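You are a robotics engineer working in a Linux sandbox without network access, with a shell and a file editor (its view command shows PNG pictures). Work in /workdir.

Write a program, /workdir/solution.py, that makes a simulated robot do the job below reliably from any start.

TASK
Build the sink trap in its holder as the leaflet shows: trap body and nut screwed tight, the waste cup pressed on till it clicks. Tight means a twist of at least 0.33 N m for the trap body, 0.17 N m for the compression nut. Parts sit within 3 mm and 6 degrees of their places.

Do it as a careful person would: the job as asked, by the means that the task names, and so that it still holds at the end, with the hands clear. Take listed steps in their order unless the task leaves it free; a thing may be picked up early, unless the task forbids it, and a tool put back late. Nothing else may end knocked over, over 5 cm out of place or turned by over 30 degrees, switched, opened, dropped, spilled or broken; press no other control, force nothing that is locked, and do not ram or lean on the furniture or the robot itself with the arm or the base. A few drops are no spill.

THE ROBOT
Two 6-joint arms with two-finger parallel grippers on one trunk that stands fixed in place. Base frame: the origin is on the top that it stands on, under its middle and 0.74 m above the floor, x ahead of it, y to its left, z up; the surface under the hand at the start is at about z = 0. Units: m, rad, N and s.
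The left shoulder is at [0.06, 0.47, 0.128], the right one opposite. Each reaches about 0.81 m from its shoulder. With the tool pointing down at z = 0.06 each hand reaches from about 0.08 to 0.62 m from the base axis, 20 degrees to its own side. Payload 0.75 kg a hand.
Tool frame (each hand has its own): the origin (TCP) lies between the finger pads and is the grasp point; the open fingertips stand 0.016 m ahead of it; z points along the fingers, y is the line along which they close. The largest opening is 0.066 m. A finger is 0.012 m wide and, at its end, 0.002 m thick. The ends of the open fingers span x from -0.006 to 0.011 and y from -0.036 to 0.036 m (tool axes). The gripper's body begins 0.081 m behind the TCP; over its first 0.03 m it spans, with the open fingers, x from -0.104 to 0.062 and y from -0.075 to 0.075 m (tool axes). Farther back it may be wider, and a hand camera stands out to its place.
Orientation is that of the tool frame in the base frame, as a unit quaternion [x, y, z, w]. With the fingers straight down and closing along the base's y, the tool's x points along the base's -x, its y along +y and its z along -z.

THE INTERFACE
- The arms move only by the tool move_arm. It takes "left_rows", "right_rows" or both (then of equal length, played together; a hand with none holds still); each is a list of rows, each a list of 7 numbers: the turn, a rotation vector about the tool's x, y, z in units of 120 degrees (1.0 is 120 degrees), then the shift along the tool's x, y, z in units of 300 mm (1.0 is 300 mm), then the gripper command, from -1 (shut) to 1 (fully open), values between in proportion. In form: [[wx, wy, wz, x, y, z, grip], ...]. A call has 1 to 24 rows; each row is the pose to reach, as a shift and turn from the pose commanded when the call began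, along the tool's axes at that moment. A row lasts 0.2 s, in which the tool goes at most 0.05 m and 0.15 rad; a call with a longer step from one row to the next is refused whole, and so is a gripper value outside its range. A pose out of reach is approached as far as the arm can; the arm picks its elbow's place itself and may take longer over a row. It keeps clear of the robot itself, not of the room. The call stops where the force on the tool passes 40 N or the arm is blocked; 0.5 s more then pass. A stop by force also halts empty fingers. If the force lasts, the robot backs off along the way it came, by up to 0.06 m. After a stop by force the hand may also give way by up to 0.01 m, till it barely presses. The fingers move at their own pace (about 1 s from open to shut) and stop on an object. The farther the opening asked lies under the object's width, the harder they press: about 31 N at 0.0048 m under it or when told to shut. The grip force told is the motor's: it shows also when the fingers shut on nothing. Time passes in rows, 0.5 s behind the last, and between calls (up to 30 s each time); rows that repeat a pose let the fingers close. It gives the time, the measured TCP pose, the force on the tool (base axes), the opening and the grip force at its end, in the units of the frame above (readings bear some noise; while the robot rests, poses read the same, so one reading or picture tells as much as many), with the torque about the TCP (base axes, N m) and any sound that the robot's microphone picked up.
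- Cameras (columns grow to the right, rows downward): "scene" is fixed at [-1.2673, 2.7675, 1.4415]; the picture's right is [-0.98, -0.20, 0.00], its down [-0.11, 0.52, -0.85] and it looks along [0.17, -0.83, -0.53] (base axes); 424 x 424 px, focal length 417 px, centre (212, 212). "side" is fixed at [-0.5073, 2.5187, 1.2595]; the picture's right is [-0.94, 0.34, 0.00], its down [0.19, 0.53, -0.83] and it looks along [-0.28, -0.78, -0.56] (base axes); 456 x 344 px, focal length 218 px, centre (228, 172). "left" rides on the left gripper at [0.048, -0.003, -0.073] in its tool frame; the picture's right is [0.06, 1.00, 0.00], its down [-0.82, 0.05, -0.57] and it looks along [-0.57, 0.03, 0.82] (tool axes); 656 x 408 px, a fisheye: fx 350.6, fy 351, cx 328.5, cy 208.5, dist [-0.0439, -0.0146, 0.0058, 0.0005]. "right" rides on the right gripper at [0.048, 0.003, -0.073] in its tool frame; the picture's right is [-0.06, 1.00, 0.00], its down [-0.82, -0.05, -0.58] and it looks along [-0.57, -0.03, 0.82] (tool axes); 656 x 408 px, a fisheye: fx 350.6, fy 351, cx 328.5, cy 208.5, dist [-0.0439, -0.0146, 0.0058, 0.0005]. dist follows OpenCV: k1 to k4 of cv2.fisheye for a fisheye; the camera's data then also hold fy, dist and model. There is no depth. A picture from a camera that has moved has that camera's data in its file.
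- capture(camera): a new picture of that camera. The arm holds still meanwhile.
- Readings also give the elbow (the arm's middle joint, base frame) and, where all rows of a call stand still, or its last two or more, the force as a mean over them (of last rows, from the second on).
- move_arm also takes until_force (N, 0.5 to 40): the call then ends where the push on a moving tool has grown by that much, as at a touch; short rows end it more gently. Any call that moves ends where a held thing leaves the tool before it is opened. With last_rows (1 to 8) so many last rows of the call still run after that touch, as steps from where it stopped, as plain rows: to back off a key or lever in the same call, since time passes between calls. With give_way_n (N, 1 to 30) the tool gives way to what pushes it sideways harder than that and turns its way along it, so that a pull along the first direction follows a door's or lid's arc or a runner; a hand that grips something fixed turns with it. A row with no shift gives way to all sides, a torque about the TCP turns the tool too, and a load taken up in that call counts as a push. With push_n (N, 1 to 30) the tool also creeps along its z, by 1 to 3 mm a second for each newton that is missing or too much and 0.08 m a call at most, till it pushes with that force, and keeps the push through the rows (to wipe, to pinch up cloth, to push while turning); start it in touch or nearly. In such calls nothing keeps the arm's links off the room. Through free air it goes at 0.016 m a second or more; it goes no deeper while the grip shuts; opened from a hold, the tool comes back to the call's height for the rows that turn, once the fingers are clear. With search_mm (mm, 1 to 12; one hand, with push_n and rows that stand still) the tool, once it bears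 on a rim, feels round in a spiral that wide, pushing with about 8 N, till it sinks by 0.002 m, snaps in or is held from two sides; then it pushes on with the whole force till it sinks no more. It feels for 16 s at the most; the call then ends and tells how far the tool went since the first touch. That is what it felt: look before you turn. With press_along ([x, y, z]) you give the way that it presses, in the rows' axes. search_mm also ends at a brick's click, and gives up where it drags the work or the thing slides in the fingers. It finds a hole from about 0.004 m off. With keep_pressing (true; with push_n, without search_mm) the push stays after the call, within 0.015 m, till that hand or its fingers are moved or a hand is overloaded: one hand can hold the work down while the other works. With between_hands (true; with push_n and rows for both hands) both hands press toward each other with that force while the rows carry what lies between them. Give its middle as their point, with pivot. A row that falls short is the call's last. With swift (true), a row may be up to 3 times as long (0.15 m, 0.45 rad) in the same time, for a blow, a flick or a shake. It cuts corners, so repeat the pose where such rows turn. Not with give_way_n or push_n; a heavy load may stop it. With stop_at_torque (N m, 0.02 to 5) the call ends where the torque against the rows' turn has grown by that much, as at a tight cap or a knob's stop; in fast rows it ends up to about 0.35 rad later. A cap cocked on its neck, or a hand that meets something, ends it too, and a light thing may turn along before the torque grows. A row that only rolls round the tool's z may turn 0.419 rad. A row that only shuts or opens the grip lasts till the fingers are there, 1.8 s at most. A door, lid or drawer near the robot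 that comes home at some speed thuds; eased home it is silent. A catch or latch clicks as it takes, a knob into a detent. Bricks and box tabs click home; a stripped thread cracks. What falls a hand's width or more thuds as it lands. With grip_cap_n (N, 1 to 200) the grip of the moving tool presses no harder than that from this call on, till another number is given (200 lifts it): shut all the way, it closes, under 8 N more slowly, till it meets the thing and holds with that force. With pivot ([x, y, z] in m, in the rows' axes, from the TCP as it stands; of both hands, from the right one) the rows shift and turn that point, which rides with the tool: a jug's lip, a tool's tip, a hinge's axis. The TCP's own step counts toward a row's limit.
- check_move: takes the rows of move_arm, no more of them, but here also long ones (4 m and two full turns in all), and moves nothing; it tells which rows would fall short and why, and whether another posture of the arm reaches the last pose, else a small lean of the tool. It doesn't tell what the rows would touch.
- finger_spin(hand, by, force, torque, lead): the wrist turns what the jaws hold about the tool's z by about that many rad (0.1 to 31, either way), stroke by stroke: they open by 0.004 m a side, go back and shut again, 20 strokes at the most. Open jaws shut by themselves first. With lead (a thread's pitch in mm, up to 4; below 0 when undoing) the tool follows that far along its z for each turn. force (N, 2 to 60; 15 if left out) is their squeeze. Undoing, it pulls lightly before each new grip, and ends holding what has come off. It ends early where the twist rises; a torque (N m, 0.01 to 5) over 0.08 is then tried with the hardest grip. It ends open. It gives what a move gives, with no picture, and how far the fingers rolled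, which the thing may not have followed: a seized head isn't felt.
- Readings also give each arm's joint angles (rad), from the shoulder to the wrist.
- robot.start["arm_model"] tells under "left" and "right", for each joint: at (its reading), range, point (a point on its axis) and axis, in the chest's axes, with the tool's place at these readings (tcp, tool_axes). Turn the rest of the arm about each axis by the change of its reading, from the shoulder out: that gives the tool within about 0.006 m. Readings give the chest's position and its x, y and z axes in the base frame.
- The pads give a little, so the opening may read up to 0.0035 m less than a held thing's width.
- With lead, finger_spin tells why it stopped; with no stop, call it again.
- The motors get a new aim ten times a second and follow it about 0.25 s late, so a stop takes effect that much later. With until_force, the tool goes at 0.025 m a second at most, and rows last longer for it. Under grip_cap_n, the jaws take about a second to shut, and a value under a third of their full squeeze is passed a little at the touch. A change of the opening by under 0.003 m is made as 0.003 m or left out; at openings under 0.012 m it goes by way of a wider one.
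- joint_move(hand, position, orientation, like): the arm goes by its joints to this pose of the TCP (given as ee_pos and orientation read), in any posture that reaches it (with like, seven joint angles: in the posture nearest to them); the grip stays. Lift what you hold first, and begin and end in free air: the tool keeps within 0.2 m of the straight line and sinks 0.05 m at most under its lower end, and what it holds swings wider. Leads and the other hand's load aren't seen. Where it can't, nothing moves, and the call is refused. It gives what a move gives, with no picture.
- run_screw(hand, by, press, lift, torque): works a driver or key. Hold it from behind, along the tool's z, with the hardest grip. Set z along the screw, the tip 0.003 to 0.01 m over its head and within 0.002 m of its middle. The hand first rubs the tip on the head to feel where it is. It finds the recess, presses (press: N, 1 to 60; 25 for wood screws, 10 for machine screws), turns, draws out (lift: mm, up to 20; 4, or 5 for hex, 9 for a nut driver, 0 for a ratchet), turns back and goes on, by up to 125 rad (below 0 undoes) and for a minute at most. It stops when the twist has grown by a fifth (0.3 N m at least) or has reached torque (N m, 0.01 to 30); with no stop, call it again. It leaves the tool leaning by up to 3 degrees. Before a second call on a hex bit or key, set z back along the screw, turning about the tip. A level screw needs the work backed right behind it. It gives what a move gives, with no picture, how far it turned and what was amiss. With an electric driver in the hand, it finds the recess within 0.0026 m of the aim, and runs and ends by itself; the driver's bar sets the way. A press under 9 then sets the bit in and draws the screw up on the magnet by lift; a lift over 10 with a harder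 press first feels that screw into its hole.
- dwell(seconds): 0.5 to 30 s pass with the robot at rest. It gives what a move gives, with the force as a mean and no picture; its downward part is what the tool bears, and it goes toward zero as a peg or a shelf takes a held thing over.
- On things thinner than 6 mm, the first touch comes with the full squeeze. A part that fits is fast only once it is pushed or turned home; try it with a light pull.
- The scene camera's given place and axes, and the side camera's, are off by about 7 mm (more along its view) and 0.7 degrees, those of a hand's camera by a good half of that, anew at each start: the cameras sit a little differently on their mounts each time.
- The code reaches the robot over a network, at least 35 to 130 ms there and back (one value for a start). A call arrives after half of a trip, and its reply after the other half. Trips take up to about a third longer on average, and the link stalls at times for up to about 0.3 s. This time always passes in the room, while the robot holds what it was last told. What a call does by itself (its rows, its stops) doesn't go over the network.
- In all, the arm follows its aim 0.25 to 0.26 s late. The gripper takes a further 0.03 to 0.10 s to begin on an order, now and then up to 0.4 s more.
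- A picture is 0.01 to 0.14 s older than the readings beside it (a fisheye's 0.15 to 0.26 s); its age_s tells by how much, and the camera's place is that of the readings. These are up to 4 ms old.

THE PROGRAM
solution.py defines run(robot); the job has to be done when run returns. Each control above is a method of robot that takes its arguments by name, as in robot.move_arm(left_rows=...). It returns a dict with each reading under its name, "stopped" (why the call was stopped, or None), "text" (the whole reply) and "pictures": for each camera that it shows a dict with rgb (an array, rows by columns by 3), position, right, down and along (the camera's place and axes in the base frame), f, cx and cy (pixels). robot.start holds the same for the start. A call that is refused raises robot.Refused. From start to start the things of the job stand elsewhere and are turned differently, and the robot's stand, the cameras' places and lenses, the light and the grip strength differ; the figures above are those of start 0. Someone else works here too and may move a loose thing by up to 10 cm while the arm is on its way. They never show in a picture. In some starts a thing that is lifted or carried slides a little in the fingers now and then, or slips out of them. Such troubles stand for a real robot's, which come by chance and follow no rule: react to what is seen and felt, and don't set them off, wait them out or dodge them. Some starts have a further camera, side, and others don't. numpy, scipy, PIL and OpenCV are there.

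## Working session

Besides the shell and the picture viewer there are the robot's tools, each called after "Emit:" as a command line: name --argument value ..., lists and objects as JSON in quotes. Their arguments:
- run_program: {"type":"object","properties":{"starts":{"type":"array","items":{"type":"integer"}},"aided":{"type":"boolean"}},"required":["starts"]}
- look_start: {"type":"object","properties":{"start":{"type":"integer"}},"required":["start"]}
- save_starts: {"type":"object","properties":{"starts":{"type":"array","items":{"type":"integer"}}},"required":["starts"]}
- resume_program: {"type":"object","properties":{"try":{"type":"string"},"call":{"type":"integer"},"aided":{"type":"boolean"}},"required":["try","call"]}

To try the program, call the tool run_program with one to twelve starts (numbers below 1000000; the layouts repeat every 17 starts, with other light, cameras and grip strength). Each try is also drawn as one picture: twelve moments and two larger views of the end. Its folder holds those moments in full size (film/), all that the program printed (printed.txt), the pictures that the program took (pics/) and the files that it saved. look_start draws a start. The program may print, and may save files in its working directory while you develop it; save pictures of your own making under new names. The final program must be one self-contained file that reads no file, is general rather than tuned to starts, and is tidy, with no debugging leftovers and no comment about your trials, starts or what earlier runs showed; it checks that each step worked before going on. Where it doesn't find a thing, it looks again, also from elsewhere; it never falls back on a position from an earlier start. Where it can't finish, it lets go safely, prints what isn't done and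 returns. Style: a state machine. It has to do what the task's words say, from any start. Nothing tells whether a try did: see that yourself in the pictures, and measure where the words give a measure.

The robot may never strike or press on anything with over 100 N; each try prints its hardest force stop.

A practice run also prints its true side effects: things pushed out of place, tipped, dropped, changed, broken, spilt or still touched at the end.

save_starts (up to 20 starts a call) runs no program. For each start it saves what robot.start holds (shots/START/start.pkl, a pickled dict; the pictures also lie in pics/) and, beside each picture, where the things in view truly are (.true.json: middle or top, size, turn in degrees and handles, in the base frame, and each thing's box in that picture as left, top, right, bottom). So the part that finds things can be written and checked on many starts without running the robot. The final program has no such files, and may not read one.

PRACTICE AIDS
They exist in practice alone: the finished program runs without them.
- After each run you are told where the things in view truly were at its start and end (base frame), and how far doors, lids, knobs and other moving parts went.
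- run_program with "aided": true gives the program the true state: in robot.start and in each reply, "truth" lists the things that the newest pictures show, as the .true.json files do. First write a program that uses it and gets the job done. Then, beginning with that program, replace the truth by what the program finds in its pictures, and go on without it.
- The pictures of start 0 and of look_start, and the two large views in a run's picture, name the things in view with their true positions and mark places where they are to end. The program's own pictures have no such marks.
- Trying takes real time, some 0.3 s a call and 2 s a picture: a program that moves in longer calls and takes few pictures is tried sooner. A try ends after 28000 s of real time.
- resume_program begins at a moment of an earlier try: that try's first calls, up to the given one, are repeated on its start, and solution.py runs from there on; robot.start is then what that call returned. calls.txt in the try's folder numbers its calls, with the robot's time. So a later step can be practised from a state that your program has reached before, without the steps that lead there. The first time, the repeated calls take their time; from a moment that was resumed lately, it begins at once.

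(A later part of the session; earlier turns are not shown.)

```bash
cd /workdir && ls && wc -l src/*.py && cat src/00_head.py src/10_arm.py src/20_shapes.py
```

```text
c.sh
dev
e.sh
mk.py
pics
runs
s.sh
shots
solution.py
src
start0
t.sh
tr.py
  117 src/00_head.py
  281 src/10_arm.py
  141 src/20_shapes.py
  263 src/30_vision.py
  107 src/40_calib.py
  168 src/50_plan.py
  527 src/60_builder.py
 1604 total
"""Builds the sink trap in its holder, part by part, in the leaflet's order.

The hands' readings are off by several degrees, so the robot first calibrates
both arms on the things in front of it.  Each part then passes through the
states of `Builder`: it is found, gripped, measured in the hand, set in its
place, screwed or pressed home, and checked in a new picture.

Lengths are in m and angles in rad, except in the tables of shapes (mm).
"""
from collections import Counter
from copy import copy
from dataclasses import dataclass
from itertools import product

import cv2
import numpy as np
from scipy.optimize import least_squares
from scipy.spatial.transform import Rotation

MM = 0.001
DEG = np.pi / 180
UP = np.array([0.0, 0.0, 1.0])


class Setback(Exception):
    """A step did not work; the state machine decides how to go on."""


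# ---------------------------------------------------------------- geometry

def turn(vector):
    return cv2.Rodrigues(np.asarray(vector, float))[0]


def turn_vector(matrix):
    return Rotation.from_matrix(matrix).as_rotvec()


def about_z(angle):
    return turn([0, 0, angle])


def about_y(angle):
    return turn([0, angle, 0])


def wrap(angle, period=2 * np.pi):
    return (angle + period / 2) % period - period / 2


def norm(vectors):
    return np.linalg.norm(vectors, axis=-1)


def apart(points, other):
    """The distance as seen from above."""
    return np.hypot(points[..., 0] - float(other[0]), points[..., 1] - float(other[1]))


def unit(vectors):
    return vectors / (norm(vectors)[..., None] + 1e-12)


def heading(vector):
    return np.arctan2(vector[1], vector[0])


class Pose:
    """A frame with origin p and axes R (as columns)."""

    def __init__(self, p=(0, 0, 0), R=None):
        self.p = np.array(p, float)
        self.R = np.eye(3) if R is None else R

    def __mul__(self, other):
        return Pose(self.p + self.R @ other.p, self.R @ other.R)

    def inverse(self):
        return Pose(-self.p @ self.R, self.R.T)

    def outward(self, points):
        return points @ self.R.T + self.p

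    def inward(self, points):
        return (points - self.p) @ self.R

    def shifted(self, shift):
        return Pose(self.p + shift, self.R)

    def raised(self, height):
        return self.shifted(height * UP)

    def nudged(self, twist):
        """Shifted by twist[:3] and turned about its origin by twist[3:]."""
        return Pose(self.p + twist[:3], turn(twist[3:]) @ self.R)

    def twist_from(self, other):
        return np.r_[self.p - other.p, turn_vector(self.R @ other.R.T)]

    def swung(self, angle, centre):
        """Turned about the vertical through centre."""
        R = about_z(angle)
        return Pose(centre + R @ (self.p - centre), R @ self.R)

    @property
    def yaw(self):
        return heading(self.R[:, 0])

    @property
    def tilt(self):
        return np.arccos(np.clip(self.R[2, 2], -1, 1))


def hand_axes(yaw, lean):
    """Fingers down, then leaning toward the heading yaw, where the camera looks too."""
    return about_z(yaw) @ about_y(np.pi - lean)


# -------------------------------------------------------------------- arms

UPPER_ARM = np.array([0.0595, 0.0, 0.3])
FOREARM = 0.3
HAND = 0.1998
REACH = 0.601
WIDEST = 0.066
JOINT_LOW = np.array([-2.9, -0.9, 0.25, -2.9, 0.25, -2.85])
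JOINT_HIGH = np.array([2.9, 1.19, 3.0, 2.9, 2.05, 2.85])
JOINT_DRAG = np.array([0.07, 0.55, 0.25, 0.1, 0.07, 0.07]) * DEG     # how far friction keeps a joint behind
SHOULDER_SLIP = 1.1 * DEG
STIFFNESS = 250     # N m per rad, of shoulder and elbow
TOUCH = 9.0         # N; a push that friction alone does not explain
LAST_DROP = 0.01    # the end of a way down, which has to be straight
FINGERTIPS = np.array([0, 0, 0.016])
TIP_CORNERS = np.array([(-1.2, 0, 15.9), (8.6, 0, 15.9)]) * MM
FINGER_POINTS = np.array([(x, side * y, z) for side in (1, -1) for x, y, z in (
    (4, 2, 16), (14, 14, -12), (-11, 4, -12), (24, 35, -35), (-20, 6, -35), (24, 42, -60))]) * MM
HAND_POINTS = np.array([(x, y, z) for x in (-104, -70, -35, 0, 30, 62) for y in (-75, -38, 0, 38, 75)
                        for z in (-81, -125)] + [(55, y, -68) for y in (-20, 20)]
                       + [(x, 0, z) for x in (-45, 45) for z in (-160, -200)]) * MM


def stated_camera(picture):
    return Pose(picture["position"], turn(turn_vector(np.c_[picture["right"], picture["down"], picture["along"]])))


class Arm:
    """One arm.  Poses going in and out are true ones; `errors` links them to the readings.

    errors holds the joints' zeros, the twist of the arm's foot and that of the camera's mount.
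    """

    SPREAD = np.r_[np.array([1.5, 1, 1, 3, 3, 3]) * DEG, [9 * MM] * 3, [0.3 * DEG] * 3,
                   [0.2 * MM] * 3, [0.2 * DEG] * 3]

    def __init__(self, robot, name):
        self.robot = robot
        self.name = name
        model = robot.start["arm_model"][name]
        self.shoulder = np.add(model["point"][1], robot.start["chest position"])
        self.sense = np.sign(model["axis"][0][2])
        self.side = np.sign(self.shoulder[1])
        self.errors = np.zeros(18)
        self.reply = robot.start
        self.command = self.reading
        self.drag = np.zeros(6)
        self.opening = WIDEST
        self.clicks = 0
        self.stated_mount = self.reading.inverse() * stated_camera(robot.start["pictures"][name])
        self.seen_mount = self.stated_mount

    def read(self, what):
        return np.array(self.reply[f"{self.name}_{what}"], float)

    @property
    def reading(self):
        return Pose(self.read("ee_pos"), Rotation.from_quat(self.read("orientation")).as_matrix())

    @property
    def joints(self):
        return np.delete(self.read("joint angles"), 2)

    @property
    def gap(self):
        return float(self.read("finger_gap"))

    @property
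    def pose(self):
        return self.true_pose(self.reading, self.joints, self.errors)

    @property
    def mount(self):
        return self.mount_for(self.errors)

    def mount_for(self, errors):
        return Pose().nudged(errors[12:]) * self.seen_mount

    def forward(self, q):
        upper = about_z(self.sense * q[0]) @ about_y(q[1])
        fore = upper @ about_y(q[2])
        hand = fore @ about_z(self.sense * q[3]) @ about_y(q[4]) @ about_z(self.sense * q[5])
        return Pose(self.shoulder + upper @ UPPER_ARM + FOREARM * fore[:, 2] + HAND * hand[:, 2], hand)

    def backward(self, pose):
        """Joint angles for a pose; the arm is stretched toward one that is too far."""
        wrist = pose.p - HAND * pose.R[:, 2] - self.shoulder
        upper, crank = norm(UPPER_ARM), np.arctan2(UPPER_ARM[0], UPPER_ARM[2])
        cosine = (wrist @ wrist - upper ** 2 - FOREARM ** 2) / (2 * upper * FOREARM)
        bend = np.arccos(np.clip(cosine, -1, 0.99))
        lift = (np.arctan2(norm(wrist[:2]), wrist[2]) - crank
                - np.arctan2(FOREARM * np.sin(bend), upper + FOREARM * np.cos(bend)))
        rest = (about_z(heading(wrist)) @ about_y(lift + bend + crank)).T @ pose.R
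        return np.array([self.sense * heading(wrist), lift, bend + crank,
                         self.sense * heading(rest[:, 2]), np.arccos(np.clip(rest[2, 2], -1, 1)),
                         self.sense * np.arctan2(rest[2, 1], -rest[2, 0])])

    def foot(self, errors):
        return Pose(self.shoulder).nudged(errors[6:12]) * Pose(-self.shoulder)

    def true_pose(self, reading, joints, errors):
        slip = self.forward(joints + errors[:6]).twist_from(self.forward(joints))
        return self.foot(errors) * reading.nudged(slip)

    def joints_for(self, pose):
        return self.backward(self.foot(self.errors).inverse() * pose) - self.errors[:6]

    def reading_for(self, pose):
        return self.forward(self.joints_for(pose))

    def bearing(self, point):
        return heading(point - self.shoulder)

    def leeway(self, pose):
        """How far the hand is from meeting the arm's foot, and the elbow from standing out sideways over it."""
        q = self.joints_for(pose)
        overhang = self.side * UPPER_ARM[2] * np.sin(q[1]) * np.sin(self.sense * q[0])
        points = pose.outward(np.vstack([HAND_POINTS, FINGER_POINTS])) - self.shoulder
        return min(0.11 - overhang, np.maximum(norm(points[:, :2]), points[:, 2]).min() - 0.08)

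    def reaches(self, pose, spare=0.002):
        q = self.joints_for(pose)
        reading = self.forward(q)
        wrist = reading.p - HAND * reading.R[:, 2] - self.shoulder
        return bool(norm(wrist) < REACH - spare and norm(wrist[:2]) > 0.1
                    and np.all(q > JOINT_LOW) and np.all(q < JOINT_HIGH) and self.leeway(pose) > 0)

    def leanings(self, pose):
        """Those leanings of the pose about the fingertips that are in reach, the least first."""
        tips = Pose(pose.outward(FINGERTIPS), about_z(self.bearing(pose.p)))
        return filter(self.reaches, (tips * Pose(R=about_y(lean * DEG)) * tips.inverse() * pose
                                     for lean in sorted(range(-30, 31), key=abs)))

    def confirms(self, pose):
        """Asks the robot about a pose near the arm's own foot, with a little to spare."""
        if self.leeway(pose) > 0.04:
            return True
        nearer = self.reading_for(pose.shifted(0.006 * unit(self.shoulder - pose.p)))
        return "body" not in self.robot.check_move(**self.rows([nearer]))["text"]

    def within_reach(self, pose):
        return next(filter(self.confirms, self.leanings(pose)), pose)

    def rows(self, commands):
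        steps = [self.command.inverse() * command for command in commands]
        grip = np.clip(2 * self.opening / WIDEST - 1, -1, 1)
        return {f"{self.name}_rows": [np.r_[turn_vector(step.R) / (120 * DEG), step.p / 0.3, grip].tolist()
                                      for step in steps]}

    def play(self, commands, **options):
        """Runs commanded poses as rows; returns why the arm stopped, or None."""
        for first in range(0, len(commands), 24):
            batch = commands[first:first + 24]
            self.reply = self.robot.move_arm(**self.rows(batch), **options)
            text, short = self.reply["text"], self.reading.twist_from(batch[-1])
            self.clicks += "snap" in text or "click" in text
            if self.reply["stopped"] or ("out of reach" in text and norm(short[:3]) + 0.1 * norm(short[3:]) > 0.02):
                self.command, self.drag = self.reading, np.zeros(6)
                return self.reply["stopped"] or "out of reach"
            for change in np.diff([self.backward(command) for command in [self.command] + batch], axis=0):
                self.drag = np.clip(self.drag + change, -JOINT_DRAG, JOINT_DRAG)
            self.command = batch[-1]
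        return None

    def path(self, start, end, stride):
        """Readings from one to another, with all joints turning evenly."""
        first, last = self.backward(start), self.backward(end)
        probes = [self.forward(q) for q in np.linspace(first, last, 9)]
        twists = np.array([after.twist_from(before) for before, after in zip(probes, probes[1:])])
        count = int(8 * max(norm(twists[:, :3]).max() / stride, norm(twists[:, 3:]).max() / 0.135)) + 1
        return [self.forward(q) for q in np.linspace(first, last, count + 1)[1:]]

    def between(self, start, end):
        """Poses on the way from one to another."""
        readings = self.path(self.reading_for(start), self.reading_for(end), 0.02)
        return [self.true_pose(reading, self.backward(reading), self.errors) for reading in readings]

    def go(self, *poses, stride=0.035, rest=0):
        """Moves through free air by way of the poses."""
        commands = [self.command]
        for pose in poses:
            commands += self.path(commands[-1], self.reading_for(pose), stride)
        stopped = self.play(commands[1:] + commands[-1:] * rest)
        if stopped:
            raise Setback(stopped)

    def rise(self, height, rest=0):
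        poses = map(self.pose.raised, np.linspace(0, height, int(height / 0.012) + 2)[1:])
        self.go(*map(self.within_reach, poses), rest=rest)

    def aimed_at(self, point, distance, yaw, lean):
        """The pose from which the camera has the point in the middle of its picture."""
        axes, mount = hand_axes(yaw, lean), self.mount
        return Pose(point - axes @ (mount.p + distance * mount.R[:, 2]), axes)

    def slopes(self, frame):
        """The twist of a frame that rides on the tool, for a turn of each joint."""
        q = self.joints
        return np.array([(self.forward(q + nudge) * frame).twist_from(self.forward(q) * frame)
                         for nudge in 1e-5 * np.eye(6)]) / 1e-5

    def bend(self, change):
        """Changes the commanded joint angles."""
        stopped = self.play(self.path(self.command, self.forward(self.backward(self.command) + change), 0.035))
        if stopped:
            raise Setback(stopped)

    def step(self, goal, frame, sink, gain, fine=False):
        """Lowers the command by sink and corrects it sideways toward the goal of a frame that rides on the tool.

        The shoulder sticks and slips by millimetres, so fine steps leave it at rest where the elbow can stand in.
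        """
        twist = goal.twist_from(self.pose * frame) * gain * np.array([1, 1, 0, 0.6, 0.6, 1])
        twist[2] = -sink
        q, weights = self.joints, np.array([1, 1, 1, 0.03, 0.03, 0.1])
        fine = fine and q[1] + q[2] < 135 * DEG
        slopes = np.diag([1, not fine, 1, 1, 1, 1]) @ self.slopes(frame) * weights
        change = np.linalg.solve(slopes @ slopes.T + 1e-6 * np.eye(6), slopes @ (twist * weights))
        slack = (np.sign(change) * JOINT_DRAG - self.drag) * np.minimum(abs(change) / (0.1 * DEG), 1)
        if fine:
            slack[1] = -self.drag[1]
        self.bend(change + slack)
        return (self.pose * frame).p - goal.p

    @property
    def push(self):
        return self.read("wrist_force")[2]

    def lower(self, goal, frame=Pose(), stride=3 * MM, gain=0.6, exact=False, until=0.5 * MM):
        """Sinks stepwise to the goal; returns the height left where it is held up before."""
        heights = [(self.pose * frame).p[2] - goal.p[2]]
        while heights[-1] > until and self.push < TOUCH:
            fine = exact and heights[-1] < SHOULDER_SLIP * norm(goal.p - self.shoulder)
            heights.append(self.step(goal, frame, np.clip(0.6 * heights[-1], 0.7 * MM, stride), gain, fine)[2])
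            if len(heights) > 12 and heights[-12] - heights[-1] < 0.5 * MM:
                break
        return heights[-1]

    def descend(self, goal, exact=True):
        """Lowers the empty hand to the goal, leaning on the way where the reach asks for it."""
        for height in np.arange(LAST_DROP, self.pose.p[2] - goal.p[2], LAST_DROP)[::-1]:
            self.lower(self.within_reach(goal.raised(height + 0.004)).raised(-0.004), stride=5 * MM, until=0.004)
        return self.lower(goal, stride=4 * MM, exact=exact)

    def settle(self, goal, frame=Pose(), within=1.2 * MM):
        """Makes up the last millimetres to the goal."""
        miss = (self.pose * frame).p - goal.p
        for _ in range(10):
            if (norm(miss[:2]) > within or abs(miss[2]) > 1.2 * MM) and (self.push < TOUCH or miss[2] < 0):
                miss = self.step(goal, frame, 0.6 * miss[2], 0.5, fine=True)

    def lift(self, height, frame=Pose()):
        """Rises stepwise as far as the reach allows, so that the joints' friction does not drag the hand aside."""
        goal = (self.pose * frame).raised(height)
        for _ in range(40):
            if self.step(goal, frame, -2.5 * MM, 0.7)[2] >= 0 or not self.reaches(self.pose.raised(0.006), 0):
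                break

    def bear_down(self, force):
        """Adds to the joints' torques till the hand presses straight down with the force, sinks in or hears a click."""
        depth, clicks = self.pose.p[2] - 0.012, self.clicks
        for _ in range(25):
            if self.push < force and self.pose.p[2] > depth and self.clicks == clicks:
                self.bend(-2 * self.slopes(Pose())[:, 2] / STIFFNESS)

    def ease_off(self):
        """Takes the command back to where the hand stands."""
        self.play(self.path(self.command, self.reading, 0.01))

    def roll(self, angle, pace=20 * DEG, **options):
        """Rolls the wrist alone; above 0 is clockwise as seen from over it."""
        angles = np.linspace(0, angle, int(abs(angle) / pace - 0.01) + 2)[1:]
        return self.play([self.command * Pose(R=about_z(part)) for part in angles], **options)

    def grip(self, opening, force=200):
        self.opening = opening
        self.play([self.command] * 2, grip_cap_n=force)

    def look(self, close_up=True):
        return View(self, self.robot.capture(camera=self.name)["pictures"][self.name], close_up)


# ------------------------------------------------------------------ shapes

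RAY_STEPS = np.r_[np.arange(0.8, 10, 0.8), np.arange(10, 110, 1.6)] * MM


class Solid:
    """A section (r, z in mm, anticlockwise) swept round an axis, smoothly or in six flats.

    `edges` lists for points on its edges: the place, the direction and the two faces' normals.
    """

    def __init__(self, section, hexagonal=False, frame=Pose()):
        self.hexagonal, self.frame = hexagonal, frame
        section = np.array(section, float)
        raster = np.zeros((320, 180), np.uint8)
        cv2.fillPoly(raster, [np.round((section + [0, 1]) * 64).astype(np.int32)], 1, shift=4)
        self.raster = cv2.erode(raster, np.ones((3, 3), np.uint8), borderType=cv2.BORDER_REPLICATE)
        corners = np.insert(section, 1, 0, axis=1) * MM
        runs = np.roll(corners, -1, axis=0) - corners
        normals = unit(np.cross([0, 1, 0], runs))
        edges = []
        for corner, run, before, after in zip(corners, runs, np.roll(normals, 1, axis=0), normals):
            if corner[0] == 0:
                continue
            sides = 6 if hexagonal else max(int(2.5 * corner[0] / MM), 16)
            half = np.tan(np.pi / sides)
            level = [[corner + [0, share * half * corner[0], 0], [0, 1, 0], before, after]
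                     for share in (np.linspace(-0.8, 0.8, 10) if hexagonal else [0]) if before @ run < 0]
            count = int(abs(run[2]) / (3 * MM))
            upright = [[point + [0, half * point[0], 0], unit(run), after, about_z(2 * np.pi / sides) @ after]
                       for point in (corner + run * (index + 0.5) / count for index in range(count))]
            edges += [np.reshape(level + upright, (-1, 4, 3)) @ (frame.R @ about_z(2 * np.pi * side / sides)).T
                      for side in range(sides)]
        self.edges = np.vstack(edges)
        self.edges[:, 0] += frame.p

    def holds(self, points):
        points = self.frame.inward(points) * (4 / MM)
        radius = np.hypot(points[..., 0], points[..., 1])
        if self.hexagonal:
            radius *= np.cos(wrap(np.arctan2(points[..., 1], points[..., 0]), 60 * DEG))
        rows = np.clip(points[..., 2] + 4.5, 0, self.raster.shape[0] - 1).astype(int)
        return self.raster[rows, np.minimum(radius + 0.5, self.raster.shape[1] - 1).astype(int)] > 0


@dataclass(eq=False)
class Shape:
    name: str
    tint: str           # the colour channel in which it stands out
    levels: tuple       # heights at which its foot usually stands, mm
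    marks: list         # circles to search for: r (below 0 for a hole) and z, mm
    solids: list
    period: float = 0   # the turn after which it looks the same; 0 if round

    def __post_init__(self):
        self.edges = np.vstack([solid.edges for solid in self.solids])
        self.height = self.edges[:, 0, 2].max()
        self.radius = norm(self.edges[:, 0, :2]).max()
        self.crown = self.marks[0][1] * MM * UP

    def hides(self, points, eye, steps=RAY_STEPS):
        rays = points[:, None] + unit(eye - points)[:, None] * steps[:, None]
        return np.any([solid.holds(rays).any(axis=1) for solid in self.solids], axis=0)

    def outline(self, eye):
        """Edge points seen from the eye, their directions, and the way in which the tint falls.

        Light parts show their shading; the others only stand out against what lies behind them.
        """
        points, along, first, second = self.edges.transpose(1, 0, 2)
        facing = [np.sum((eye - points) * normals, axis=1) > 0 for normals in (first, second)]
        contour = facing[0] != facing[1]
        drop = (first - second)[:, 2:]
        shaded = self.tint == "light"
        seen = contour | (facing[0] & (abs(drop[:, 0]) > 0.8) & shaded)
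        seen[seen] = ~self.hides(points[seen], eye, RAY_STEPS if shaded else np.r_[RAY_STEPS, -RAY_STEPS])
        out = np.where(contour[:, None], first + second, (second - first) * drop)
        return points[seen], along[seen], out[seen]


def ring(inner, outer, top, bottom=0):
    return [(inner, bottom), (outer, bottom), (outer, top), (inner, top)]


HOLDER = Shape("trap holder", "blue", (0,), [(40, 39), (40, 24), (-28, 39), (-26, 24)],
               [Solid([(25, 24), (38.2, 24), (38.2, 39), (26.9, 39), (25, 36)], hexagonal=True)], 60 * DEG)
BOWL = Shape("trap bowl", "light", (4,), [(24, 61), (-20.4, 61)],
             [Solid([(0, 15.8), (29, 15.8), (29, 45.3), (24, 45.3), (24, 60.7), (22.3, 62.4), (20.5, 61), (20.5, 18),
                     (0, 18)]),
              Solid(ring(0, 24.3, 16), hexagonal=True)], 60 * DEG)
CATCHER = Shape("sediment catcher", "green", (4,), [(19.2, 15), (19.2, 0), (6.3, 58.5)],
                [Solid([(0, 0), (19.2, 0), (19.2, 15), (17.1, 15), (17.1, 2), (2.5, 2), (2.5, 45), (6.3, 45),
                        (6.3, 58.5), (0, 58.5)])])
BOWL_SEAL = Shape("bowl seal", "dark", (12,), [(28.7, 2.5), (-24.1, 2.5)], [Solid(ring(24.3, 28.5, 4.4, 0.4))])
BODY = Shape("trap body", "light", (4, 0), [(20.6, 67.2), (-16.45, 67.2)],
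             [Solid([(25, 0), (29, 0), (29, 17.8), (25, 17.8), (25, 52), (20.6, 52), (20.6, 66.4), (18.6, 68),
                     (16.5, 66.4), (16.5, 38), (13.5, 38), (13.5, 35), (20, 35), (20, 16), (25, 16)]),
              Solid([(13.5, 22), (16, 22), (16, 41), (17, 41), (17, 49), (13.5, 49)],
                    frame=Pose([0, 0, 36 * MM], about_y(90 * DEG)))], 360 * DEG)
PIPE = Shape("inlet pipe", "light", (4,), [(15.8, 72.8), (-13.4, 72.8)],
             [Solid([(13.6, 0), (16, 0), (16, 71.7), (14.8, 73), (13.6, 73)])])
PIPE_SEAL = Shape("pipe seal", "red", (12,), [(20.8, 4), (-16.4, 4)], [Solid(ring(16.8, 20.3, 7.8, 0.2))])
THRUST_RING = Shape("thrust ring", "blue", (12,), [(20.6, 2.5), (-16.6, 2.5)], [Solid(ring(16.8, 20.3, 4.8, 0.2))])
NUT = Shape("compression nut", "light", (4, 0), [(25.5, 27), (-16.65, 27)],
            [Solid([(21, 0), (26.2, 0), (26.1, 25.5), (24.5, 27.5), (16.8, 27.5), (17.3, 25), (21, 25)])])
CUP = Shape("waste cup", "light", (4,), [(29.4, 38.5), (-12, 21)],
            [Solid([(16.5, 0), (20, 0), (20, 16.3), (28.6, 16.3), (28.6, 36), (29.5, 38.4), (28.6, 39), (26.2, 38.7),
                    (24.9, 37), (24.9, 21), (11.8, 21), (11.8, 16.3), (16.5, 16.3)])])
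STRAINER = Shape("strainer basket", "light", (4,), [(24, 15), (-21.6, 15), (6.4, 30.5)],
                 [Solid([(0, 0), (24, 0), (24, 14.6), (22.2, 14.6), (22.2, 2), (2.5, 2), (2.5, 19), (6.5, 19),
                         (6.4, 30.3), (0, 31)])])
SHAPES = [HOLDER, BOWL, CATCHER, BOWL_SEAL, BODY, PIPE, PIPE_SEAL, THRUST_RING, NUT, CUP, STRAINER]
RINGS = [BOWL_SEAL, PIPE_SEAL, THRUST_RING]


class Fingers:
    """The fingers as their hand's camera sees them, in the tool's frame (mm, y from the pad outward)."""

    CORNERS = np.array([(-33, 8.8, -71), (-19.75, 5.1, -35), (-1.18, -0.12, 15.9), (8.57, -0.13, 15.9),
                        (8.57, 2.1, 15.9), (14.14, 14.4, -12), (17.5, 21, -26), (25, 30, -28), (25, 90, -30),
                        (25, 90, -71)])
    tint = "dark"

    def __init__(self, gap):
        self.sides = [(self.CORNERS * MM + [0, gap / 2, 0]) * [1, side, 1] for side in (1, -1)]

    def borders(self):
        return [np.vstack([np.linspace(a, b, 8) for a, b in zip(corners, np.roll(corners, -1, axis=0))])
                for corners in self.sides]

    def outline(self, eye):
        edges = []
        for corners in self.sides:
            middle = corners[1:6].mean(axis=0)
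            for first, count in ((1, 25), (2, 10), (4, 20)):
                start, end = corners[first:first + 2]
                edges += [(point, unit(end - start), point - middle)
                          for point in np.linspace(start, end, count + 2)[1:-1]]
        return np.array(edges).transpose(1, 0, 2)
```

```bash
cd /workdir && cat src/30_vision.py src/40_calib.py
```

```text
# ------------------------------------------------------------------ vision

TINTS = {
    "light": lambda r, g, b: np.minimum(r, b),
    "dark": lambda r, g, b: -(r + g + b) / 3,
    "red": lambda r, g, b: r - g,
    "green": lambda r, g, b: g - r,
    "blue": lambda r, g, b: b - r,
    "any": lambda r, g, b: np.dstack([r, g, b]),
}
TABLE_MIDDLE, TABLE_SPAN = np.array([0.3, 0.05, 0.0]), 0.55
FAINT = 3.0     # grey levels per pixel at which an edge counts by half


def sample(image, pixels, border=cv2.BORDER_CONSTANT):
    shape = pixels.shape[:-1] + image.shape[2:]
    if not pixels.size:
        return np.zeros(shape)
    spots = pixels.reshape(len(pixels), -1, 2).astype(np.float32)
    return cv2.remap(image, spots, None, cv2.INTER_LINEAR, borderMode=border).reshape(shape)


class View:
    """A hand camera's picture with the readings that go with it."""

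    def __init__(self, arm, picture, close_up=False):
        self.arm, self.picture, self.close_up = arm, picture, close_up
        self.reading = stated_camera(picture) * arm.stated_mount.inverse()
        self.joints, self.gap = arm.joints, arm.gap
        self.update()

    def camera_for(self, errors):
        return self.arm.true_pose(self.reading, self.joints, errors) * self.arm.mount_for(errors)

    def update(self):
        """Takes over the arm's latest calibration."""
        self.camera = self.camera_for(self.arm.errors)
        free = np.zeros(self.picture["rgb"].shape[:2], np.uint8)
        cv2.circle(free, (int(self.picture["cx"]), int(self.picture["cy"])), 340, 1, -1)
        for border in Fingers(self.gap).borders():
            cv2.fillPoly(free, [np.round(self.pixels(self.arm.mount.inward(border))).astype(np.int32)], 0)
        self.free = cv2.erode(free, np.ones((9, 9), np.uint8), borderValue=0)

    def from_hand(self):
        """The same view with the tool's frame in place of the base frame."""
        view = copy(self)
        view.camera = self.arm.mount
        return view

    def pixels(self, rays):
        lens = self.picture
        off_axis = np.hypot(rays[..., 0], rays[..., 1]) + 1e-12
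        angle = np.arctan2(off_axis, rays[..., 2])
        bent = angle * np.polyval(np.r_[lens["dist"][::-1], 1], np.minimum(angle, 1.4) ** 2)
        return (rays[..., :2] * (bent / off_axis)[..., None] * [lens["f"], lens["fy"]]
                + [lens["cx"] - 0.5, lens["cy"] - 0.5])

    def project(self, points):
        return self.pixels(self.camera.inward(points))

    def shows(self, points):
        return sample(self.free, self.project(points)) > 0

    def tinted(self, tint, window=...):
        return TINTS[tint](*cv2.split(self.picture["rgb"][window].astype(np.float32)))

    def slope(self, tint, pixels, normals, blur):
        """The tint's rise along the normals, in a blurred cut of the picture round the pixels."""
        size, spots, rim = self.free.shape[::-1], pixels.reshape(-1, 2), 3 * blur + 3
        low = np.clip(spots.min(axis=0, initial=max(size)) - rim, 0, np.subtract(size, 1)).astype(int)
        high = np.clip(spots.max(axis=0, initial=0) + rim, low + 1, size).astype(int)
        cut = cv2.GaussianBlur(self.tinted(tint, np.s_[low[1]:high[1], low[0]:high[0]]), (0, 0), blur)
        ahead, behind = (sample(cut, pixels - low + way * normals, cv2.BORDER_REPLICATE) for way in (1, -1))
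        return (ahead - behind) * (max(blur, 1) / 2)

    def fall(self, tint, pixels, normals, blur=0.8):
        """How steeply the tint falls along the normals.  In a close-up any edge may be a light part's."""
        fall = -self.slope(tint, pixels, normals, blur)
        if tint == "light" and self.close_up:
            return 0.2 * fall + 0.8 * norm(self.slope("any", pixels, normals, blur)) / np.sqrt(3)
        return fall

    def outline(self, shape, pose, screens=()):
        """The shape's edge points that neither fingers nor screens hide, and their normals in the picture."""
        points, along, out = shape.outline(pose.inward(self.camera.p))
        points, along, out = pose.outward(points), along @ pose.R.T, out @ pose.R.T
        seen = self.shows(points)
        for screen, place in screens:
            seen &= ~screen.hides(place.inward(points), place.inward(self.camera.p))
        points, along, out = points[seen], along[seen], out[seen]
        pixels = self.project(points)
        normals = unit(self.project(points + 1e-5 * along) - pixels) @ [[0, 1], [-1, 0]]
        outward = np.sum((self.project(points + 1e-5 * out) - pixels) * normals, axis=1)
        return points, normals * np.sign(outward)[:, None]

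    def match(self, tint, points, normals, reach):
        """For each point the offset (pixels) to the likeliest edge within reach, and a weight."""
        offsets = np.arange(-reach - 1, reach + 1.1, 0.5)
        spots = self.project(points)[:, None] + normals[:, None] * offsets[:, None]
        fall = self.fall(tint, spots, normals[:, None])
        before, here, after = fall[:, :-4], fall[:, 2:-2], fall[:, 4:]
        peaks = np.where((here >= fall[:, 1:-3]) & (here >= fall[:, 3:-1]), np.maximum(here, 0), 0)
        best = np.arange(len(points)), np.argmax(peaks * np.exp(-1.5 * (offsets[2:-2] / reach) ** 2), axis=1)
        fine = (after - before)[best] / np.maximum(4 * here - 2 * before - 2 * after, 1e-6)[best]
        return offsets[2:-2][best[1]] + np.clip(fine, -0.5, 0.5), peaks[best] ** 2 / (peaks[best] ** 2 + FAINT ** 2)


@dataclass
class Fit:
    pose: Pose
    support: float      # the share of the outline in sight that lies on an edge
    count: int          # points of the outline in sight


def doubt(across, up, tilt, yaw):
    """A spread for `fit`, from mm and degrees."""
    return np.r_[np.array([across, across, up]) * MM, np.array([tilt, tilt, yaw]) * DEG]


def fit(views, shape, pose, spread, reaches=(6, 4, 3, 2, 2), screens=()):
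    """Draws the shape's outline onto the edges in the views; spread is the doubt in the first pose."""
    start, support = pose, np.zeros(0)
    for reach in reaches:
        matrix = np.diag(1 / np.square(spread))
        pull = matrix @ start.twist_from(pose)
        support = np.zeros(0)
        for view in views:
            points, normals = view.outline(shape, pose, screens)
            offsets, weights = view.match(shape.tint, points, normals, reach)
            moved = view.project(points[:, None] + 1e-5 * np.eye(3)) - view.project(points)[:, None]
            slopes = np.sum(moved * normals[:, None], axis=2) / 1e-5
            slopes = np.c_[slopes, np.cross(points - pose.p, slopes)]
            weights = weights / (1 + (2.5 * offsets / reach) ** 2)
            matrix += (slopes.T * weights) @ slopes
            pull += (slopes.T * weights) @ offsets
            support = np.r_[support, weights]
        pose = pose.nudged(np.linalg.solve(matrix, pull))
    return Fit(pose, support.sum() / max(len(support), 1), len(support))


def contrast(views, shape, pose, blur, screens=()):
    """How well the shape's outline agrees with the views, from -1 to 1."""
    falls = np.zeros(1)
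    for view in views:
        points, normals = view.outline(shape, pose, screens)
        falls = np.r_[falls, view.fall(shape.tint, view.project(points), normals, blur)]
    return np.mean(falls / (abs(falls) + 2 * FAINT))


def best_turn(views, shape, pose, screens=()):
    """The pose turned about its axis to where the outline agrees best with the views."""
    poses = [pose * Pose(R=about_z(angle)) for angle in np.arange(0, shape.period, 6 * DEG)] or [pose]
    return max(poses, key=lambda turned: contrast(views, shape, turned, 1.5, screens))


def best_shift(views, shape, pose, shifts, blur, screens=()):
    """The pose shifted to where the outline agrees best with the views, and that agreement (-1 to 1)."""
    scores, count = np.zeros(len(shifts)), 1
    for view in views:
        points, normals = view.outline(shape, pose, screens)
        for batch in np.array_split(np.arange(len(shifts)), len(shifts) // 500 + 1):
            falls = view.fall(shape.tint, view.project(points + shifts[batch, None]), normals, blur)
            scores[batch] += np.sum(falls / (abs(falls) + 2 * FAINT), axis=1)
        count += len(points)
    return pose.shifted(shifts[np.argmax(scores)]), scores.max() / count


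def lattice(*spans, step):
    """Shifts that fill a box of the given half widths."""
    axes = [np.arange(-round(span / step), round(span / step) + 1) * step for span in spans]
    return np.stack(np.meshgrid(*axes), axis=-1).reshape(-1, len(spans))


def search(views, shape, centre, span, level, cell=1.25 * MM):
    """Maps how well the shape's marks agree with the views for each place of its foot round the centre."""
    coarse = int(span / cell / 4) + 1
    ticks = (np.arange(8 * coarse) - 4 * coarse + 0.5) * cell
    places = np.dstack(np.meshgrid(*map(np.float32, (centre[0] + ticks, centre[1] + ticks, [level]))))
    scores = np.zeros(places.shape[:2], np.float32)
    for height in {z for _, z in shape.marks}:
        plane = cv2.resize(places, (coarse, coarse), interpolation=cv2.INTER_AREA) + height * MM * UP
        field, total = np.zeros((2,) + scores.shape, np.float32), 0.3
        for view in views:
            nearness = np.minimum(0.3 / norm(plane - view.camera.p), 1) ** 4
            layers = cv2.resize(np.dstack([view.project(plane), nearness]).astype(np.float32), scores.shape)
            image = cv2.GaussianBlur(sample(view.tinted(shape.tint), layers[..., :2]), (0, 0), 0.6)
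            weight = sample(view.free, layers[..., :2]) * layers[..., 2]
            slope = np.array(np.gradient(image)[::-1])
            field += slope * (weight / (np.hypot(*slope) + 2 * FAINT))
            total = total + weight
        size = int(shape.radius / cell) + 3
        spokes = np.array(np.mgrid[-size:size + 1, -size:size + 1][::-1]) * cell
        distance = np.hypot(*spokes) + 1e-9
        kernel = 0
        for radius in (r * MM for r, z in shape.marks if z == height):
            band = np.exp(-((distance - abs(radius)) / cell) ** 2)
            kernel = kernel - np.sign(radius) * spokes / distance * band / band.sum()
        scores += sum(cv2.filter2D(layer / total, -1, weights, borderType=cv2.BORDER_CONSTANT)
                      for layer, weights in zip(field, kernel))
    return places.reshape(-1, 3), scores.ravel() / len(shape.marks)


def neighbours(shape, place, places):
    return [(other, spot) for other, spot in places.items() if other is not shape and apart(spot.p, place.p) < 0.13]


def vacant(spots, shape, places):
    """Which spots no other shape takes up."""
    return np.all([apart(spots, place.p) > 0.03 for other, place in places.items() if other is not shape], axis=0)


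def find(views, shape, centre, span, places, levels=None):
    """The best fit of the upright shape within span of the centre, or None."""
    fits = []
    for level in levels or shape.levels:
        spots, scores = search(views, shape, centre, span + shape.radius, level * MM)
        scores *= vacant(spots, shape, places)
        for _ in range(2):
            pose = Pose(spots[np.argmax(scores)])
            if scores.max() > 0.15:
                near = [view for view in views if norm(view.camera.p - pose.p) < 0.38]
                screens = neighbours(shape, pose, places)
                pose = best_turn(near, shape, pose, screens)
                fits.append(fit(near, shape, pose, doubt(3, 3, 0.01, 5 if shape.period else 0.01), screens=screens))
            scores *= apart(spots, pose.p) > 0.02
    best = max(fits, key=lambda found: found.support, default=None)
    return best if best and best.support > 0.3 and best.count > 40 else None


def seek(views, shape, pose, across, up, screens=()):
    """The best fit of the shape within so many mm of the pose."""
    shifts = lattice(across * MM, across * MM, up * MM, step=MM)
    pose, _ = best_shift(views, shape, pose, shifts, 1.5, screens)
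    return fit(views, shape, pose, doubt(2, min(up, 2) + 0.01, 0.01, 3 if shape.period else 0.01), screens=screens)


def pin_down(views, shape, pose, across, up, screens):
    """Like seek, for a shape that may be turned any way about its axis."""
    rough = seek(views, shape, pose, across, up, screens).pose
    return seek(views, shape, best_turn(views, shape, rough, screens), 2, 2, screens)


def seek_askew(views, shape, middle, tilts, across, up, screens=()):
    """The best fit of the shape with its middle near that point, leaning any way by one of the tilts (degrees)."""
    foot, shifts = Pose(-shape.height / 2 * UP), lattice(across * MM, across * MM, up * MM, step=2 * MM)
    guesses = [best_shift(views, shape, Pose(middle, about_z(yaw) @ about_y(tilt * DEG)) * foot, shifts, 2.5, screens)
               for tilt in tilts for yaw in np.arange(0, 360, 20 if tilt else 360) * DEG]
    starts = [pose for pose, _ in sorted(guesses, key=lambda guess: -guess[1])[:4]]
    return max((fit(views, shape, pose, doubt(3, 3, 10, 10), (8, 5, 3, 2, 2), screens) for pose in starts),
               key=lambda found: found.support)


def find_in_hand(view, shape, expected, screens):
    """The best fit in the tool's frame of a part that may have slid or swung between the pads."""
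    view, pad = view.from_hand(), Pose([0, 0, 0.012])
    shifts = lattice(9 * MM, 0, 9 * MM, step=0.7 * MM) + 5 * MM * UP
    guesses = [best_shift([view], shape, pad * Pose(R=about_y(angle)) * pad.inverse() * expected, shifts, 2, screens)
               for angle in np.linspace(-1, 1, 13) * (48 if shape in RINGS else 24) * DEG]
    starts = [expected] + [pose for pose, _ in sorted(guesses, key=lambda guess: -guess[1])[:3]]
    fits = [fit([view], shape, pose, doubt(3, 3, 5, 5), (8, 5, 3, 2, 2), screens) for pose in starts]
    return max(fits, key=lambda found: found.support * min(found.count / 45, 1) + 0.08 * (found is fits[0]))


# ------------------------------------------------------------- calibration

def calibrate_mount(arm, views):
    """Finds the camera's place on the hand from the fingers, which stay sharp in the mean of all views."""
    view = views[0].from_hand()
    view.picture = dict(view.picture, rgb=sum(other.picture["rgb"] / len(views) for other in views))
    view.free = np.ones_like(view.free)
    fingers = Fingers(view.gap)
    pose, _ = best_shift([view], fingers, Pose(), lattice(*[12 * MM] * 3, step=MM), blur=3)
    found = fit([view], fingers, pose, doubt(5, 5, 0.5, 0.5), reaches=(8, 6, 4, 3, 2, 2))
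    arm.seen_mount = found.pose.inverse() * arm.mount
    arm.errors[12:] = 0
    for other in views:
        other.update()
    return found


def rough_sightings(views):
    """Each view's best match for each shape, where several views roughly agree on its place."""
    sightings, places = [], {}
    for shape in (HOLDER, PIPE_SEAL, THRUST_RING, CATCHER, BOWL_SEAL, STRAINER, CUP, BOWL):
        hits = []
        for view in views:
            ahead = view.camera.p + 0.2 * view.camera.R[:, 2]
            spots, scores = search([view], shape, ahead, 0.22, shape.levels[0] * MM, cell=1.7 * MM)
            scores *= vacant(spots, shape, places)
            hits.append((view, spots[np.argmax(scores)], scores.max()))
        _, spots, scores = map(np.array, zip(*hits))
        near = norm(spots[:, None] - spots) < 0.05
        agreed = near[np.argmax(near @ scores ** 4)]
        agreed &= scores > 0.6 * scores[agreed].max()
        places[shape] = Pose(spots[agreed].mean(axis=0))
        sightings += [(view, shape, view.project(spot + shape.crown))
                      for (view, spot, _), kept in zip(hits, agreed) if kept]
    return sightings, places


def fine_sightings(views, places, reaches):
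    sightings = []
    for view in views:
        for shape, place in places.items():
            crown = place.outward(shape.crown)
            if norm(crown - view.camera.p) < 0.42 and view.shows(crown[None])[0]:
                found = fit([view], shape, place, doubt(5, 1, 0.01, 0.01), reaches, neighbours(shape, place, places))
                if found.support > 0.45 and found.count > 50:
                    sightings.append((view, shape, view.project(found.pose.outward(shape.crown))))
    return sightings


def adjust(arms, sightings, places, scatter):
    """Solves for the arms' errors and the shapes' places; returns the sightings' misses in pixels."""
    shapes = list(places)
    by_view = {}
    for view, shape, pixel in sightings:
        by_view.setdefault(view, []).append(np.r_[shapes.index(shape), pixel])
    by_view = {view: np.array(rows) for view, rows in by_view.items()}
    crowns = np.array([shape.crown for shape in shapes])
    levels = np.array([np.mean(shape.levels) for shape in shapes]) * MM
    slack = np.array([np.std(shape.levels) + 0.3 for shape in shapes]) * MM

    def unpack(values):
        errors, feet = np.split(values, [len(arms) * len(Arm.SPREAD)])
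        return dict(zip(arms, errors.reshape(len(arms), -1) * Arm.SPREAD)), feet.reshape(-1, 3) * 0.01

    def misses(values):
        errors, feet = unpack(values)
        return np.vstack([view.pixels(view.camera_for(errors[view.arm]).inward((feet + crowns)[rows[:, 0].astype(int)]))
                          - rows[:, 1:] for view, rows in by_view.items()])

    def residuals(values):
        miss = misses(values) / scatter
        size = norm(miss)[:, None] / 2 + 1e-9
        return np.r_[(miss * np.sqrt(np.log1p(size ** 2)) / size).ravel(),
                     values[:-3 * len(shapes)], (unpack(values)[1][:, 2] - levels) / slack, (values - first) / 100]

    first = np.concatenate([arm.errors / Arm.SPREAD for arm in arms] + [places[shape].p / 0.01 for shape in shapes])
    best = least_squares(residuals, first, ftol=1e-3, max_nfev=12).x
    errors, feet = unpack(best)
    for arm in arms:
        arm.errors = errors[arm]
    for shape, foot in zip(shapes, feet):
        places[shape] = Pose(foot, places[shape].R)
    return norm(misses(best))


def calibrate(arms, views):
    """Calibrates the arms on the views; returns the places of the shapes that they show."""
    for arm in arms:
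        calibrate_mount(arm, [view for view in views if view.arm is arm])
    sightings, places = rough_sightings(views)
    for scatter, reaches in ((3, (8, 5, 3, 2)), (1, (3, 2, 2)), (0.4, None)):
        misses = adjust(arms, sightings, places, scatter)
        for view in views:
            view.update()
        if scatter == 1:
            for shape in SHAPES:
                centre, span = (places[shape].p, 0.06) if shape in places else (TABLE_MIDDLE, TABLE_SPAN)
                found = find(views, shape, centre, span, places)
                tr(shape.name, found and '%.2f'%found.support, end='; ')
                if found:
                    places[shape] = found.pose
        if reaches:
            sightings = fine_sightings(views, places, reaches)
    tr(len(misses), np.percentile(misses, [50, 80, 100]))
    return places
```

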